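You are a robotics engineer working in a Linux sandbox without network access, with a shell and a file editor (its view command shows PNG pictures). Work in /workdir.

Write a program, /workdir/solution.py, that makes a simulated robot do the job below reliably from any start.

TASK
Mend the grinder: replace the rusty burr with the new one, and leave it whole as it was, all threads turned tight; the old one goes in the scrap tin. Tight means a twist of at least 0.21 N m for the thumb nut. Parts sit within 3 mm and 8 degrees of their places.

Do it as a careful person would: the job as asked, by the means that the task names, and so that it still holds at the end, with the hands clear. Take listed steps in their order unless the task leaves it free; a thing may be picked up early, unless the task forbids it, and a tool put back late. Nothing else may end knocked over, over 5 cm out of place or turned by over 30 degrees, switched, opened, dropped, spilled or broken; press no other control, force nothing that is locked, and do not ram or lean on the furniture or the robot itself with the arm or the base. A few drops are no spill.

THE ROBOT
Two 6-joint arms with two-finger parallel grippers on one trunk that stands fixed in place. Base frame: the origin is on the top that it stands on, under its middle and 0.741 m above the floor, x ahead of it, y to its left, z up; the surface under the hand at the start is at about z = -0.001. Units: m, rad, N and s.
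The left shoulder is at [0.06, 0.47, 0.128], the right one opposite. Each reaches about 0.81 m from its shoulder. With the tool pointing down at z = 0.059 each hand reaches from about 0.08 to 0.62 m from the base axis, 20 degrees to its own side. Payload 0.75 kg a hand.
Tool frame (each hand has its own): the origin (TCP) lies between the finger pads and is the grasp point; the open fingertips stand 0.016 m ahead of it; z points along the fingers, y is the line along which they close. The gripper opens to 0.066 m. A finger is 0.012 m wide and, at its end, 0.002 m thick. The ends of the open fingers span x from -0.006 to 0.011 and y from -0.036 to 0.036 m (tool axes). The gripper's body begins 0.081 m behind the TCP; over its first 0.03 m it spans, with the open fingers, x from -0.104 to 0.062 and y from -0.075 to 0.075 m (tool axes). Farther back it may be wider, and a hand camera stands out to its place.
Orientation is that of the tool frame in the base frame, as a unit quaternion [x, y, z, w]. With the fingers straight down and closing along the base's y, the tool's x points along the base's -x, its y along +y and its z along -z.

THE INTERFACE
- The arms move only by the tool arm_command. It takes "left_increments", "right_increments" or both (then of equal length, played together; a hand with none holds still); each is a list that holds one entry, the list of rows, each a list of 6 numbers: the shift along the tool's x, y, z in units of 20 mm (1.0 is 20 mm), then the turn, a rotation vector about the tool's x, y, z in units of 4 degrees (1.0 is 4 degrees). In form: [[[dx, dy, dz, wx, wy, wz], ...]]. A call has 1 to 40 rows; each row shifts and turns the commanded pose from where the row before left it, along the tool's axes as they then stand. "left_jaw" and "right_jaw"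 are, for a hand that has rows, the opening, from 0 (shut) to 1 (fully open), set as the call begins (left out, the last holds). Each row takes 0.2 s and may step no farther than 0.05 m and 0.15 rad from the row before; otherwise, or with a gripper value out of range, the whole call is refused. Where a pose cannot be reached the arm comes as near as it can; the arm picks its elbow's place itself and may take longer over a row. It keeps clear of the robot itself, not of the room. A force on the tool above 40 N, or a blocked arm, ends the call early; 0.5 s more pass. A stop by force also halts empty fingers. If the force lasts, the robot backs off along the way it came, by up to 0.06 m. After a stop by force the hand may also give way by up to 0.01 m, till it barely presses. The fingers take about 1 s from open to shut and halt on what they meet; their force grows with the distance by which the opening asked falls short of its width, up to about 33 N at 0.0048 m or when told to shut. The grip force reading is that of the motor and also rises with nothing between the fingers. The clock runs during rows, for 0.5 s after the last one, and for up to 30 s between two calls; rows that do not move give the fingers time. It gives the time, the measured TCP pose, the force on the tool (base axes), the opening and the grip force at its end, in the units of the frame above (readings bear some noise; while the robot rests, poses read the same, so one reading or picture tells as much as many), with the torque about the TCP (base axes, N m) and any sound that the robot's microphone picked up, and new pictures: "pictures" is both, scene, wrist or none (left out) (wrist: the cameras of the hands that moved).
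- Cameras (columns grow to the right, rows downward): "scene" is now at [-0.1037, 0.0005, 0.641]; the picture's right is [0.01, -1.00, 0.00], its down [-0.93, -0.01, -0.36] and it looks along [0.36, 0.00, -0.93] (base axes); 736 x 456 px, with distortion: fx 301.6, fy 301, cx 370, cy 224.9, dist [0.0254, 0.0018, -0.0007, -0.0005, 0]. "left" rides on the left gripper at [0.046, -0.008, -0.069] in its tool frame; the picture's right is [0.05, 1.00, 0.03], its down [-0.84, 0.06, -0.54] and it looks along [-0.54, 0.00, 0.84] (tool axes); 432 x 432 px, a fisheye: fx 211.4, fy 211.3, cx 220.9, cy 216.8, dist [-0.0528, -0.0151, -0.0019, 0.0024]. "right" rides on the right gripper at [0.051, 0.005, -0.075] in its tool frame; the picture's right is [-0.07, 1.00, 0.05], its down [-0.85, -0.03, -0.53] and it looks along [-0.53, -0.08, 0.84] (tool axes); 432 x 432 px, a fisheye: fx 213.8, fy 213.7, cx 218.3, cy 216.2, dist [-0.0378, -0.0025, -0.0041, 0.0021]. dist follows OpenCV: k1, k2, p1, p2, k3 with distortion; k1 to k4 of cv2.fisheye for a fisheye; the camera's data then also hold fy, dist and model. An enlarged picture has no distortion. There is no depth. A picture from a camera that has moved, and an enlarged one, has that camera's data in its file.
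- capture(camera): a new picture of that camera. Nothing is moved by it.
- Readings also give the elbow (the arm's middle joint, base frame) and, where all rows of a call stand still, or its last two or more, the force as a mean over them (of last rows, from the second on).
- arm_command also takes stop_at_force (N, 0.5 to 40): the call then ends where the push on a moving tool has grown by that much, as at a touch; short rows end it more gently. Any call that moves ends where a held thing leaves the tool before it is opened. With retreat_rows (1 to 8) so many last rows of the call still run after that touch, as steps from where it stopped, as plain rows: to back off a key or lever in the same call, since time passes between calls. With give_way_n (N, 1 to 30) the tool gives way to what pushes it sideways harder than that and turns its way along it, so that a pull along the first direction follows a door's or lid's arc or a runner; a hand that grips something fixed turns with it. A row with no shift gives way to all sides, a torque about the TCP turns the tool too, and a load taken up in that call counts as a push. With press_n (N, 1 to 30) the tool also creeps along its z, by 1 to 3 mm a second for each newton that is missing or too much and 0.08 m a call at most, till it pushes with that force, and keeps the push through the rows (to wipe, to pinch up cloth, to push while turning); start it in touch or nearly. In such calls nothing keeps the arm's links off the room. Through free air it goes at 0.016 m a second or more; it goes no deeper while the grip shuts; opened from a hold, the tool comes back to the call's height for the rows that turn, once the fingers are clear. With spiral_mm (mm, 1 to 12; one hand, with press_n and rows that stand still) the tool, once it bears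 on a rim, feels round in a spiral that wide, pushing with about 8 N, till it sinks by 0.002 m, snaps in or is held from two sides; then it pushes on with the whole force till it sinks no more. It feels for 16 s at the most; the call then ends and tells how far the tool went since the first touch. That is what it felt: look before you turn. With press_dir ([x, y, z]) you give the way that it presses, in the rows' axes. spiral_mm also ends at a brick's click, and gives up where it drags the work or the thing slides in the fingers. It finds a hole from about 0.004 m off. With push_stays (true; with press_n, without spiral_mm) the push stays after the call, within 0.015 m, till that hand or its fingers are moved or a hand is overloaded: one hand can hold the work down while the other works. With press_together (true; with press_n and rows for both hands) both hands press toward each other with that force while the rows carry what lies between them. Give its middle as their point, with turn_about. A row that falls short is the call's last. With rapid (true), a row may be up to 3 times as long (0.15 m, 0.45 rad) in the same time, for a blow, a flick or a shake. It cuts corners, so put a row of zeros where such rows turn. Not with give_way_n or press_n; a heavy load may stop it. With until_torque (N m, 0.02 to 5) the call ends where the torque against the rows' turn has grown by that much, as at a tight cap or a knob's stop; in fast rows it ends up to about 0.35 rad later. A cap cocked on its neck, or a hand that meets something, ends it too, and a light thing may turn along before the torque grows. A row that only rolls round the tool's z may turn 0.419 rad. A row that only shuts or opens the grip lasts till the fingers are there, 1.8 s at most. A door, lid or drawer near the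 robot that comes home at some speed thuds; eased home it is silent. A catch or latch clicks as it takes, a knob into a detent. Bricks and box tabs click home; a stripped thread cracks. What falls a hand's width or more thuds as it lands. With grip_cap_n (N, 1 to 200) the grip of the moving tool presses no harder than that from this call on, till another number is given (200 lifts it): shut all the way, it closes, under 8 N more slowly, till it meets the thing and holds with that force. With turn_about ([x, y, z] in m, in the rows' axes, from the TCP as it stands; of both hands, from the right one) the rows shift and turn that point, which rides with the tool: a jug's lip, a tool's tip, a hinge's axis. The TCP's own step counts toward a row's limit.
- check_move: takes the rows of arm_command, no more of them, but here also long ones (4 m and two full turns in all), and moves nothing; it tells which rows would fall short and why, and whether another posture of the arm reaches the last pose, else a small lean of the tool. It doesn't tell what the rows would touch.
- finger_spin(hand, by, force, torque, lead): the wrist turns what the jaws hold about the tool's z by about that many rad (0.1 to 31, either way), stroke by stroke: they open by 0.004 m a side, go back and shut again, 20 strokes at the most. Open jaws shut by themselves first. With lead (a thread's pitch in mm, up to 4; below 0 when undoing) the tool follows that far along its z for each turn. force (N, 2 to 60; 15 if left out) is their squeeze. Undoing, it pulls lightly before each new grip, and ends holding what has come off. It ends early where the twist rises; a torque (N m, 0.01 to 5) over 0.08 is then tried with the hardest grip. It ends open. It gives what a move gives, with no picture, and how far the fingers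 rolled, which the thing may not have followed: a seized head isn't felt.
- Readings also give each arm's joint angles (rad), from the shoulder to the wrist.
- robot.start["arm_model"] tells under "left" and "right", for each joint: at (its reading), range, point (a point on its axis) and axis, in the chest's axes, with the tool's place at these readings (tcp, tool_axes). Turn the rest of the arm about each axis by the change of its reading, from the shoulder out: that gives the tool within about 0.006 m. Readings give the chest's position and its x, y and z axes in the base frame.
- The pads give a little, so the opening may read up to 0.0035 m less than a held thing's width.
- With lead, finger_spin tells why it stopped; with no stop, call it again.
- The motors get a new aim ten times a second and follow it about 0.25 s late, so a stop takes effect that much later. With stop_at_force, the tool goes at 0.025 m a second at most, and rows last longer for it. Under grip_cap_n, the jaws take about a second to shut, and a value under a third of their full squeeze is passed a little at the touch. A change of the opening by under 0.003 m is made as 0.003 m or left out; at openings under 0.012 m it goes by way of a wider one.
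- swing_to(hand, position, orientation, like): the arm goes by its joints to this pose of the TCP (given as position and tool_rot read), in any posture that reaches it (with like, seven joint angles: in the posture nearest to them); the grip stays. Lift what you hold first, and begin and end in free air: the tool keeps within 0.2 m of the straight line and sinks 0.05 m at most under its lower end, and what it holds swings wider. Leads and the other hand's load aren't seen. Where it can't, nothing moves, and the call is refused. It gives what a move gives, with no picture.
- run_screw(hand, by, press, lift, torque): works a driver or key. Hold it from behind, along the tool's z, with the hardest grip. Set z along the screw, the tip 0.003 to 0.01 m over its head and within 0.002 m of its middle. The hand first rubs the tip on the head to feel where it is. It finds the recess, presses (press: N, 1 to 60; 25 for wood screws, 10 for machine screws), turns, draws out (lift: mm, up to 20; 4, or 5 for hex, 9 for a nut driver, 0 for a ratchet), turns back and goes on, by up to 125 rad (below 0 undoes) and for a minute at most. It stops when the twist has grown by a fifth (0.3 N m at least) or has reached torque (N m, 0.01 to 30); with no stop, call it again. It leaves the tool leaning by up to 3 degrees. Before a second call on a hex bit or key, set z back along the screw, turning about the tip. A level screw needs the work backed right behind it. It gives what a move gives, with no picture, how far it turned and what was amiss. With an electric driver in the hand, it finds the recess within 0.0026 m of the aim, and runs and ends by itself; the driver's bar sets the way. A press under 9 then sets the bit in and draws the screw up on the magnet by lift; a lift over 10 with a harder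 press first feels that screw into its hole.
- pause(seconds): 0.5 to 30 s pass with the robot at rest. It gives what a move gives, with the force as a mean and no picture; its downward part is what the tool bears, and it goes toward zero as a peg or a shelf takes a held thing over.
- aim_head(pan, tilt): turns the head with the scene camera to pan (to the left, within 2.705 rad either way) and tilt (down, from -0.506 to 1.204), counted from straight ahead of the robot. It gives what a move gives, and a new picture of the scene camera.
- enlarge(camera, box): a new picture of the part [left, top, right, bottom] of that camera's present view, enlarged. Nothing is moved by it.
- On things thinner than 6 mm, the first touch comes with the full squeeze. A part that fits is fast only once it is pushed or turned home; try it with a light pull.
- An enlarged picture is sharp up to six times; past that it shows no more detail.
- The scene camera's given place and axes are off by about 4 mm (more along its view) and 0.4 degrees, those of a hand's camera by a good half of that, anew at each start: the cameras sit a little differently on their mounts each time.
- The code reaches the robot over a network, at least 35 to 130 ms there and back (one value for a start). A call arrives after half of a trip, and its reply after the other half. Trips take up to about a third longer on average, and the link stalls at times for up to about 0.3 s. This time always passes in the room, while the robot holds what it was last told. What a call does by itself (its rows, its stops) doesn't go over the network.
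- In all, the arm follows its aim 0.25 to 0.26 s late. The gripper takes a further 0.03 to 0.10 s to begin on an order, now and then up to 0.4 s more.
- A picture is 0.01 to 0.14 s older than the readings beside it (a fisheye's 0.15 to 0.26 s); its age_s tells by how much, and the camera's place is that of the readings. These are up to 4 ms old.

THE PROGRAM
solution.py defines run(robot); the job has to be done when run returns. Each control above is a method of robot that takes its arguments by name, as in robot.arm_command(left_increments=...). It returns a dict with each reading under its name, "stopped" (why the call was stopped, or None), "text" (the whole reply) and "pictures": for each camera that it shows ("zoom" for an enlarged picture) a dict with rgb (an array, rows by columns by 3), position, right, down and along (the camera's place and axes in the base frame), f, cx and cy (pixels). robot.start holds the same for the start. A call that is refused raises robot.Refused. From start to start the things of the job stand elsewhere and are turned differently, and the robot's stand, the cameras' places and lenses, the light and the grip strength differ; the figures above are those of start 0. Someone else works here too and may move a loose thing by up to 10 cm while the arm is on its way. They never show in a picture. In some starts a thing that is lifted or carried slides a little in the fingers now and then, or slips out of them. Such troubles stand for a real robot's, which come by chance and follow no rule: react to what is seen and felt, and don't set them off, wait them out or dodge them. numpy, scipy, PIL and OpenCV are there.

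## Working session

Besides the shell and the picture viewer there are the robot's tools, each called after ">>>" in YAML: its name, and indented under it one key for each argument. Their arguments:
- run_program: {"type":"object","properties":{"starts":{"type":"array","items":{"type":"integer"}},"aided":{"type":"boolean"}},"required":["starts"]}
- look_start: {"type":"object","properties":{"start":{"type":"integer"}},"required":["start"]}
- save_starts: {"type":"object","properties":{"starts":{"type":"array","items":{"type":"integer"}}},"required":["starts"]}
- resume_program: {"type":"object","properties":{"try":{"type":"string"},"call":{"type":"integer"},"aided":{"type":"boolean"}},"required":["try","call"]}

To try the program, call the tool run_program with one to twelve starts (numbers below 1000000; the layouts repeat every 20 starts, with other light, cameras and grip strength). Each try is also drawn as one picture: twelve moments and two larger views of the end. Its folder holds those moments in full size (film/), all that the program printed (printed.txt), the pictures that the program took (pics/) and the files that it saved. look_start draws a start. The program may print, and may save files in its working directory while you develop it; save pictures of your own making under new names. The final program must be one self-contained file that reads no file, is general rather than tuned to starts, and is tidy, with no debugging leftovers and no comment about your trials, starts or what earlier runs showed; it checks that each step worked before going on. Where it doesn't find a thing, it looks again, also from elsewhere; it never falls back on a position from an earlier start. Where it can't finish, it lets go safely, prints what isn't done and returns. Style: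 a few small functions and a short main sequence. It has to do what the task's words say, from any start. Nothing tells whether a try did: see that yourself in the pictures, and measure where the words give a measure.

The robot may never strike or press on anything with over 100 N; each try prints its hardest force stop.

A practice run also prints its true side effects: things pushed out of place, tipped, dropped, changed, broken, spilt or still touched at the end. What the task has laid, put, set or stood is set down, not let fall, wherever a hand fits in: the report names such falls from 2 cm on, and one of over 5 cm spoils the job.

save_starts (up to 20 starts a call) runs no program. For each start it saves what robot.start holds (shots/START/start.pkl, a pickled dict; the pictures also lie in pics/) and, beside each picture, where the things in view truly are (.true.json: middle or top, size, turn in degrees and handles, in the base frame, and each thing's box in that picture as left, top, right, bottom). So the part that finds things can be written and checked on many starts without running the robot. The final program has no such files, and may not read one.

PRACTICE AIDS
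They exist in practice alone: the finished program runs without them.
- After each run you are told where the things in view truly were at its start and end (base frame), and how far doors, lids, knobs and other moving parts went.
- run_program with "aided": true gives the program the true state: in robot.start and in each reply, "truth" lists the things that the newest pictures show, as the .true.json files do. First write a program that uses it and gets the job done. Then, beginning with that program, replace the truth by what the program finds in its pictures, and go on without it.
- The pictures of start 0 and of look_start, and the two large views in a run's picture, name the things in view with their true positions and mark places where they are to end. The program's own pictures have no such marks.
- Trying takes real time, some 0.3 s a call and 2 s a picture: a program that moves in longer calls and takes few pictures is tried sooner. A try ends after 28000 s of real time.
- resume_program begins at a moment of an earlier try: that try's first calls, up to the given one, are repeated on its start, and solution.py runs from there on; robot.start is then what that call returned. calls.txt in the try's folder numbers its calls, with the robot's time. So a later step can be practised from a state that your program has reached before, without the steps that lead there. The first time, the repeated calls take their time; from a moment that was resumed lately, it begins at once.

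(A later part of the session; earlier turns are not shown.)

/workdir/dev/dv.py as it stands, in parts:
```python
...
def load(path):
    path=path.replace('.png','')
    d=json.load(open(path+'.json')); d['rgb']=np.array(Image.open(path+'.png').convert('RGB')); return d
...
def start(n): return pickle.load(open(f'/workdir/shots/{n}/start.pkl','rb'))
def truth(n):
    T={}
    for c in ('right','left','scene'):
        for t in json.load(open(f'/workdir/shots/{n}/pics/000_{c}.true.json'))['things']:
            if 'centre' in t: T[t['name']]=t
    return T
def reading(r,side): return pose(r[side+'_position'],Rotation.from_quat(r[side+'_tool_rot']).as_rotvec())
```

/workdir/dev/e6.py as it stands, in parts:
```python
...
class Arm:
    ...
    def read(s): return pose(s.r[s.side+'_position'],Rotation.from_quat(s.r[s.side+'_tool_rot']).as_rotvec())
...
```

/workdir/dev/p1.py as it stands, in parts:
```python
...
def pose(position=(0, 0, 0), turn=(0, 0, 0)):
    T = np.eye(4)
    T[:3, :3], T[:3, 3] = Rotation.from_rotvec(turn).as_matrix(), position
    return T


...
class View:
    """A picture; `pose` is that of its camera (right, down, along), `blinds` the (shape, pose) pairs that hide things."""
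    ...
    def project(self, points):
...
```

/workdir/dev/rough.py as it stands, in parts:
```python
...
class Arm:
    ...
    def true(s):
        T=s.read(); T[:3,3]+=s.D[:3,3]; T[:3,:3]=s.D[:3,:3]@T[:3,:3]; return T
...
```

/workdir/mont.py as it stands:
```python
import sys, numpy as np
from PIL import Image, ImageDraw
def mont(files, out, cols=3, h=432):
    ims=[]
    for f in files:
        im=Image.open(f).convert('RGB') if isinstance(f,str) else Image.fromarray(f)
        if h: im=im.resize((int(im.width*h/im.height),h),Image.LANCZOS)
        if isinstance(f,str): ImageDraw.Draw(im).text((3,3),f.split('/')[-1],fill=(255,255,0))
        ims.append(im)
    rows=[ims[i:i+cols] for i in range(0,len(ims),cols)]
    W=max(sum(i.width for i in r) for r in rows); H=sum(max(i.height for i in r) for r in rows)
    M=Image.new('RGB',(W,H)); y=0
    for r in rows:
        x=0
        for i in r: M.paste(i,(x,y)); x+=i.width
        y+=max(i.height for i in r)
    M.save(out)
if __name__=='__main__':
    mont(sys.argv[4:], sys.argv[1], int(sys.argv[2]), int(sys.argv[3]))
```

View /workdir/pics/a.png

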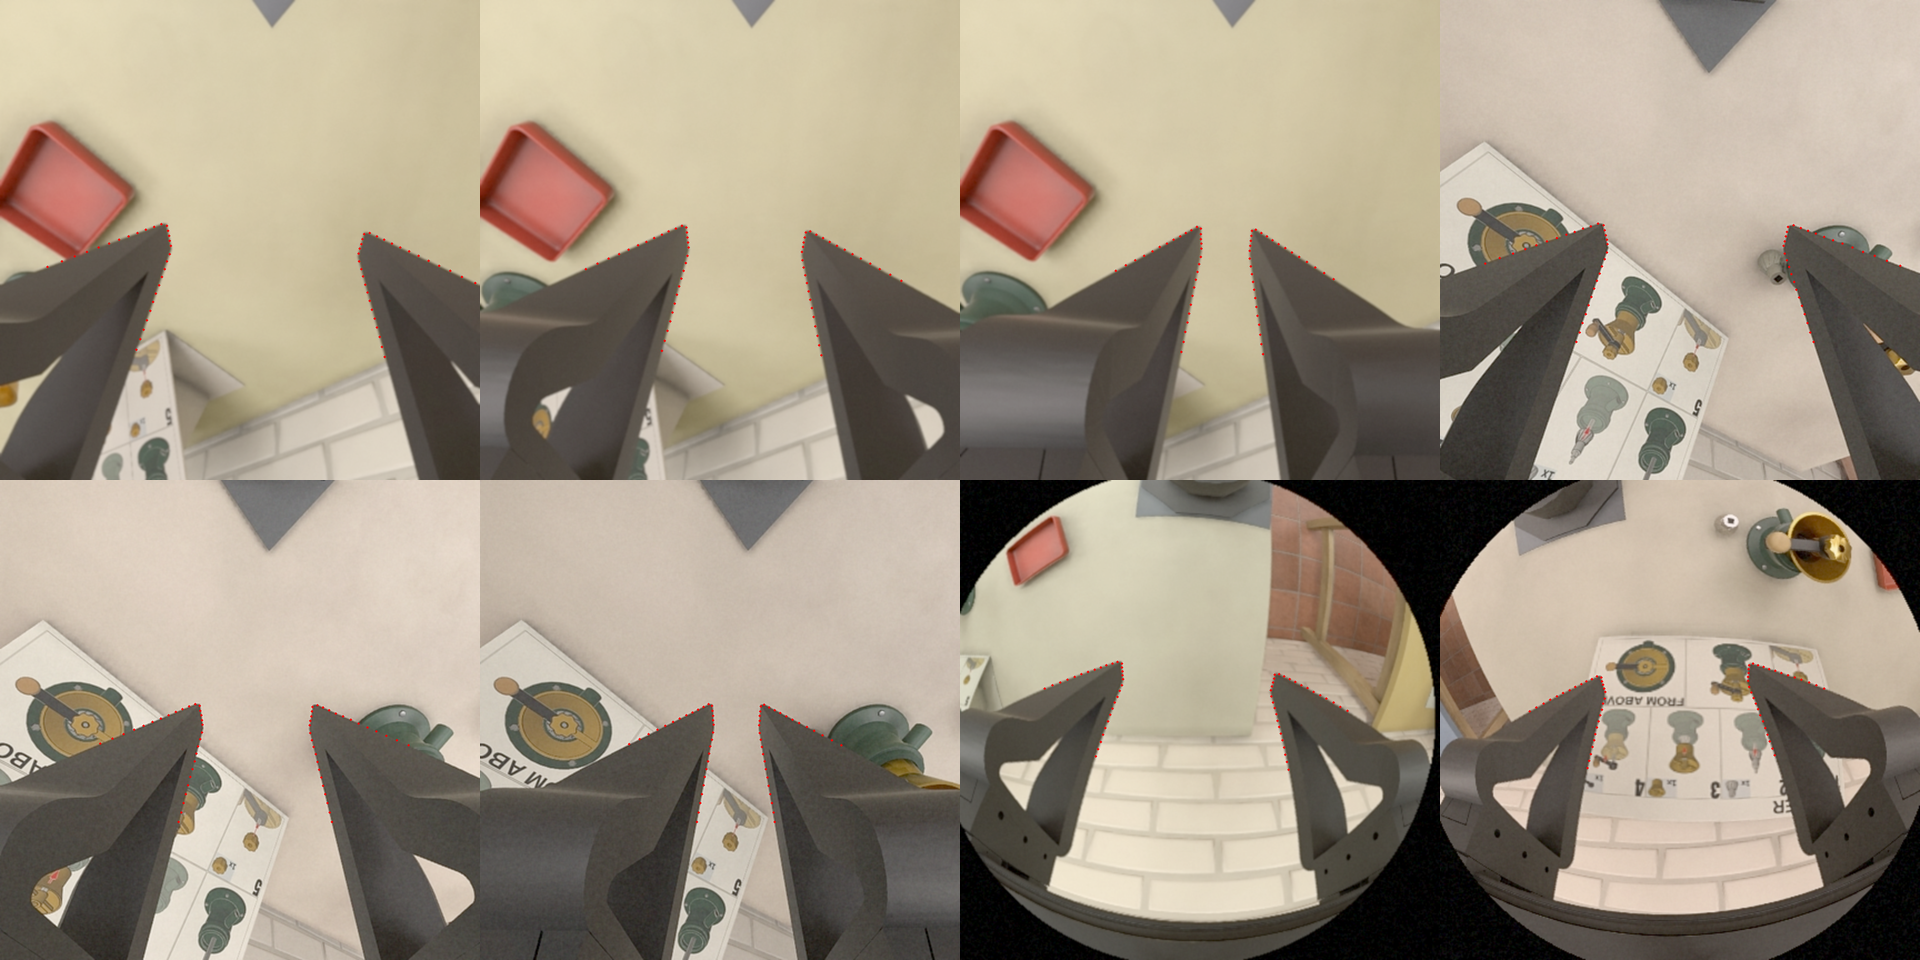

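```bash
cd /workdir/dev && cat > f5.py <<'E'
from dv import *
for n in range(20):
    T=truth(n); g=np.array(T['brass hopper']['centre'][:2]); s=start(n); v=View(s['pictures']['scene'])
    out=f"{n:2d} g{g} cam{v.pose[:3,3].round(2)} f{v.f[0]:.0f} "
    if 'leaflet' in T:
        L=T['leaflet']; a=np.radians(L['yaw']); nrm=np.array([-np.sin(a),np.cos(a)]); foot=lambda p:(np.array(L['centre'][:2])-p)@nrm-0.0965
        out+=f" g-foot {foot(g):.3f}"
    if 'new burr' in T:
        b=np.array(T['new burr']['centre'][:2]); out+=f" burr{b} d_g {norm(b-g):.3f} d_foot {foot(b):.3f} d_mast {norm(b):.3f} d_sh {norm(b-[.06,-.47]):.2f}"
    t=np.array(T['scrap tin']['centre'][:2]); out+=f" tin{t} d_g {norm(t-g):.2f} d_sh {norm(t-[.06,.47]):.2f}"
    print(out)
G,LOG=pickle.load(open('../runs/010_start1/log.pkl','rb'))
l=[l for l in LOG if l['tag']=='finger'][0]
mont([l['pic']['rgb'][100:260,:160]]+[np.array(Image.open(f'../shots/{n}/pics/000_scene.png'))[b[1]-8:b[3]+8,b[0]-8:b[2]+8] for n in (3,12) for b in [[t for t in json.load(open(f'../shots/{n}/pics/000_scene.true.json'))['things'] if t['name']=='scrap tin' and 'box' in t][0]['box']]],'../pics/a.png',3,480)
E
python3 f5.py
```

```text
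 0 g[0.181 0.019] cam[-0.1   0.    0.64] f302  g-foot 0.234 burr[ 0.245 -0.106] d_g 0.140 d_foot 0.147 d_mast 0.267 d_sh 0.41 tin[0.112 0.29 ] d_g 0.28 d_sh 0.19Traceback (most recent call last):
  File "/workdir/dev/f5.py", line 10, in <module>
    t=np.array(T['scrap tin']['centre'][:2]); out+=f" tin{t} d_g {norm(t-g):.2f} d_sh {norm(t-[.06,.47]):.2f}"
               ~^^^^^^^^^^^^^
KeyError: 'scrap tin'
```

View /workdir/pics/a.png

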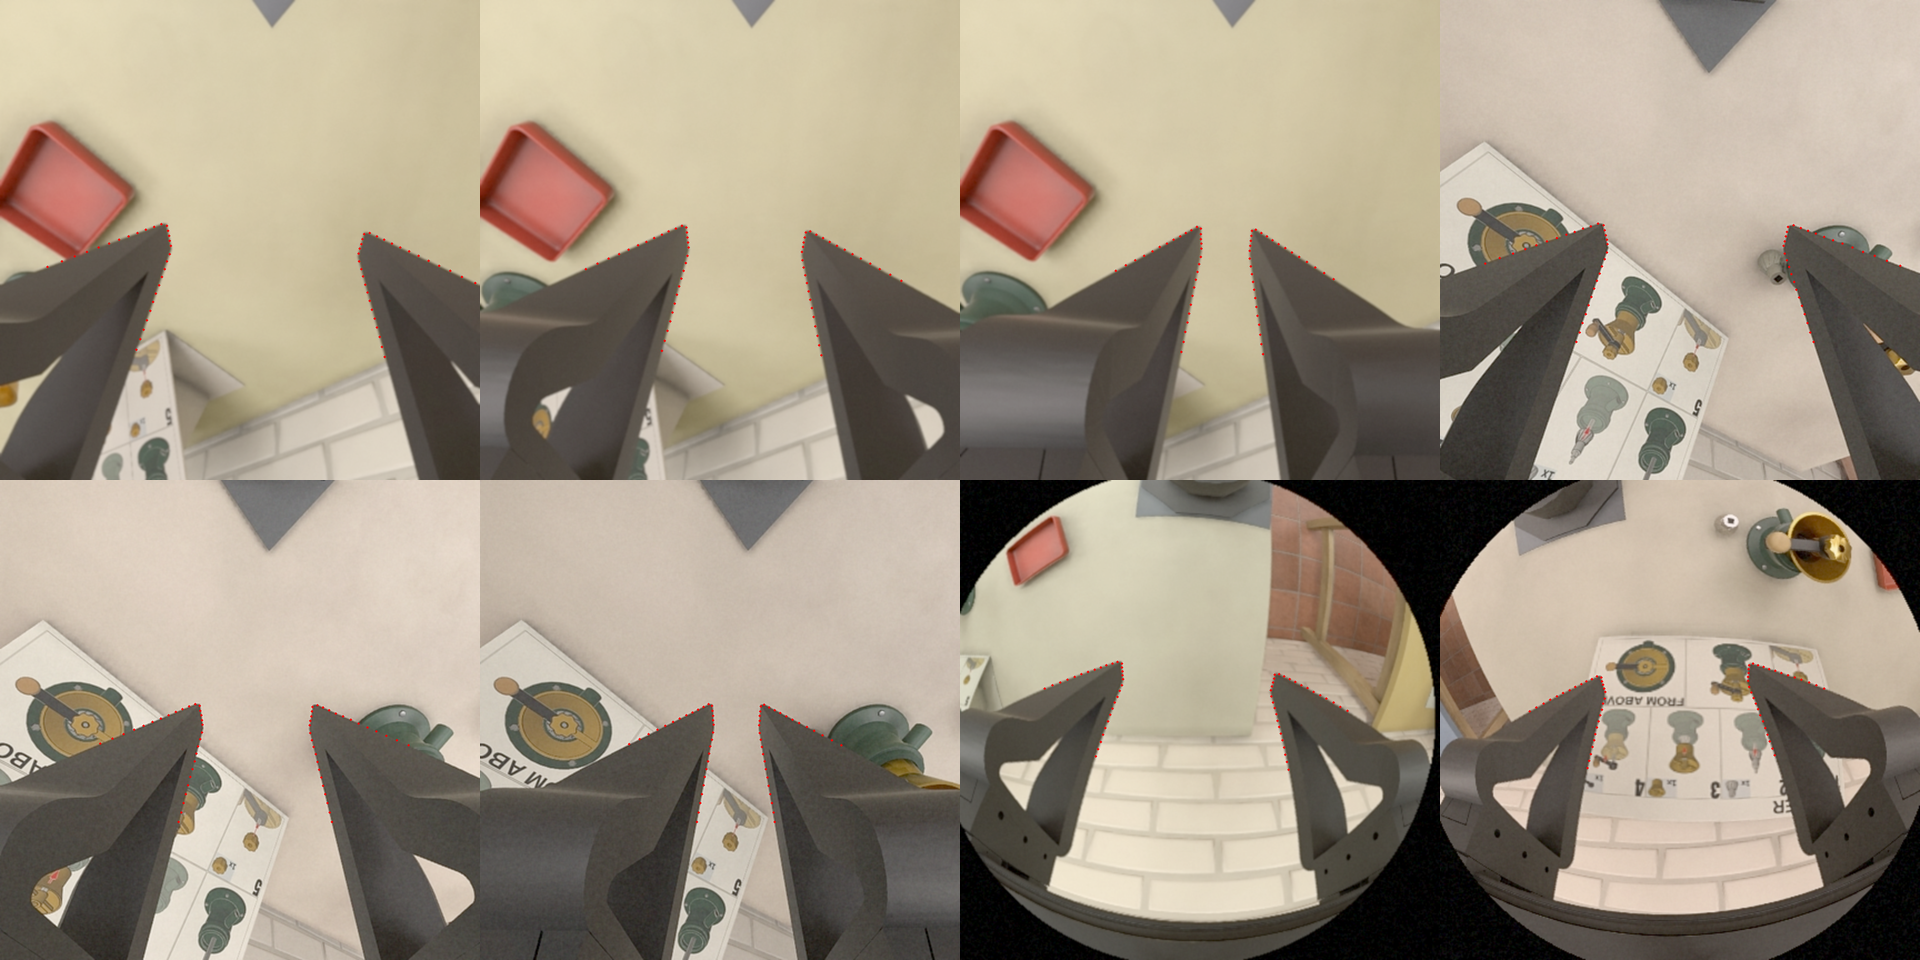

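```bash
cd /workdir/dev && python3 - <<'E'
s=open('dv.py').read()
s=s.replace("            if 'centre' in t: T[t['name']]=t\n","            if 'centre' in t: T[t['name']]=t\n            elif t['name'] not in T: T[t['name']]=dict(t,centre=t['top'])\n")
open('dv.py','w').write(s)
s=open('f5.py').read()
s=s[:s.index('mont([')]+'''ims=[l['pic']['rgb'][100:260,:160]]
for n in (3,12):
    v=View(start(n)['pictures']['scene']); c=v.project(np.array(truth(n)['scrap tin']['centre'])).astype(int); ims.append(v.rgb[c[1]-50:c[1]+50,c[0]-55:c[0]+55])
mont(ims,'../pics/a.png',3,400)
'''
open('f5.py','w').write(s)
E
python3 f5.py
```

```text
 0 g[0.181 0.019] cam[-0.1   0.    0.64] f302  g-foot 0.234 burr[ 0.245 -0.106] d_g 0.140 d_foot 0.147 d_mast 0.267 d_sh 0.41 tin[0.112 0.29 ] d_g 0.28 d_sh 0.19
 1 g[ 0.172 -0.098] cam[-0.1   0.01  0.64] f306  g-foot 0.143 burr[ 0.084 -0.23 ] d_g 0.159 d_foot 0.219 d_mast 0.245 d_sh 0.24 tin[0.118 0.096] d_g 0.20 d_sh 0.38
 2 g[ 0.168 -0.074] cam[-0.1   0.01  0.64] f299  g-foot 0.214 burr[ 0.142 -0.187] d_g 0.116 d_foot 0.234 d_mast 0.235 d_sh 0.29 tin[0.103 0.155] d_g 0.24 d_sh 0.32
 3 g[ 0.229 -0.115] cam[-0.1  -0.01  0.64] f381  g-foot 0.180 burr[ 0.193 -0.205] d_g 0.097 d_foot 0.206 d_mast 0.282 d_sh 0.30 tin[0.197 0.171] d_g 0.29 d_sh 0.33
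 4 g[ 0.216 -0.067] cam[-0.1   0.02  0.64] f396  g-foot 0.100 burr[ 0.135 -0.167] d_g 0.129 d_foot 0.198 d_mast 0.215 d_sh 0.31 tin[0.303 0.194] d_g 0.28 d_sh 0.37
 5 g[ 0.18  -0.082] cam[-0.1  -0.01  0.65] f317  g-foot 0.202 burr[ 0.24  -0.139] d_g 0.083 d_foot 0.142 d_mast 0.277 d_sh 0.38 tin[0.079 0.203] d_g 0.30 d_sh 0.27
 6 g[ 0.376 -0.045] cam[-0.09  0.    0.65] f286  burr[ 0.298 -0.115] d_g 0.105 d_foot 0.084 d_mast 0.319 d_sh 0.43 tin[0.35  0.134] d_g 0.18 d_sh 0.44
 7 g[ 0.331 -0.108] cam[-0.1   0.01  0.64] f388  g-foot 0.153 burr[ 0.223 -0.089] d_g 0.110 d_foot 0.263 d_mast 0.240 d_sh 0.41 tin[0.234 0.152] d_g 0.28 d_sh 0.36
 8 g[ 0.332 -0.012] cam[-0.09  0.01  0.65] f281  g-foot 0.138 burr[ 0.368 -0.135] d_g 0.128 d_foot 0.139 d_mast 0.392 d_sh 0.46 tin[0.179 0.14 ] d_g 0.22 d_sh 0.35
 9 g[ 0.323 -0.072] cam[-0.08 -0.02  0.67] f297  g-foot 0.067 burr[ 0.248 -0.194] d_g 0.143 d_foot 0.150 d_mast 0.315 d_sh 0.33 tin[0.315 0.206] d_g 0.28 d_sh 0.37
10 g[ 0.172 -0.039] cam[-0.1  -0.01  0.64] f303  g-foot 0.141 burr[ 0.149 -0.279] d_g 0.241 d_foot 0.143 d_mast 0.316 d_sh 0.21 tin[0.148 0.155] d_g 0.20 d_sh 0.33
11 g[ 0.303 -0.006] cam[-0.1   0.03  0.65] f332  g-foot 0.221 burr[ 0.302 -0.113] d_g 0.107 d_foot 0.213 d_mast 0.322 d_sh 0.43 tin[0.194 0.128] d_g 0.17 d_sh 0.37
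12 g[0.149 0.002] cam[-0.1  -0.01  0.64] f389  g-foot 0.231 burr[ 0.068 -0.196] d_g 0.214 d_foot 0.283 d_mast 0.207 d_sh 0.27 tin[0.183 0.158] d_g 0.16 d_sh 0.34
13 g[0.214 0.006] cam[-0.11  0.03  0.64] f311  g-foot 0.240 burr[ 0.036 -0.104] d_g 0.209 d_foot 0.410 d_mast 0.110 d_sh 0.37 tin[0.232 0.164] d_g 0.16 d_sh 0.35
14 g[ 0.162 -0.098] cam[-0.11 -0.02  0.64] f343  g-foot 0.198 burr[ 0.143 -0.249] d_g 0.152 d_foot 0.186 d_mast 0.287 d_sh 0.24 tin[0.023 0.179] d_g 0.31 d_sh 0.29
15 g[ 0.169 -0.015] cam[-0.1  -0.02  0.65] f325  g-foot 0.149 burr[ 0.103 -0.165] d_g 0.164 d_foot 0.186 d_mast 0.195 d_sh 0.31 tin[0.302 0.177] d_g 0.23 d_sh 0.38
16 g[ 0.379 -0.031] cam[-0.09  0.01  0.66] f374  burr[ 0.335 -0.169] d_g 0.145 d_foot -0.043 d_mast 0.375 d_sh 0.41 tin[0.291 0.19 ] d_g 0.24 d_sh 0.36
17 g[0.147 0.036] cam[-0.12  0.04  0.64] f321  g-foot 0.098 burr[ 0.08  -0.076] d_g 0.131 d_foot 0.178 d_mast 0.110 d_sh 0.39 tin[0.111 0.21 ] d_g 0.18 d_sh 0.26
18 g[ 0.348 -0.03 ] cam[-0.1   0.02  0.64] f313  g-foot 0.146 burr[ 0.412 -0.168] d_g 0.152 d_foot 0.070 d_mast 0.445 d_sh 0.46 tin[0.228 0.162] d_g 0.23 d_sh 0.35
19 g[ 0.344 -0.056] cam[-0.09  0.01  0.65] f364  g-foot 0.062 burr[ 0.252 -0.204] d_g 0.174 d_foot 0.161 d_mast 0.324 d_sh 0.33 tin[0.233 0.223] d_g 0.30 d_sh 0.30
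```

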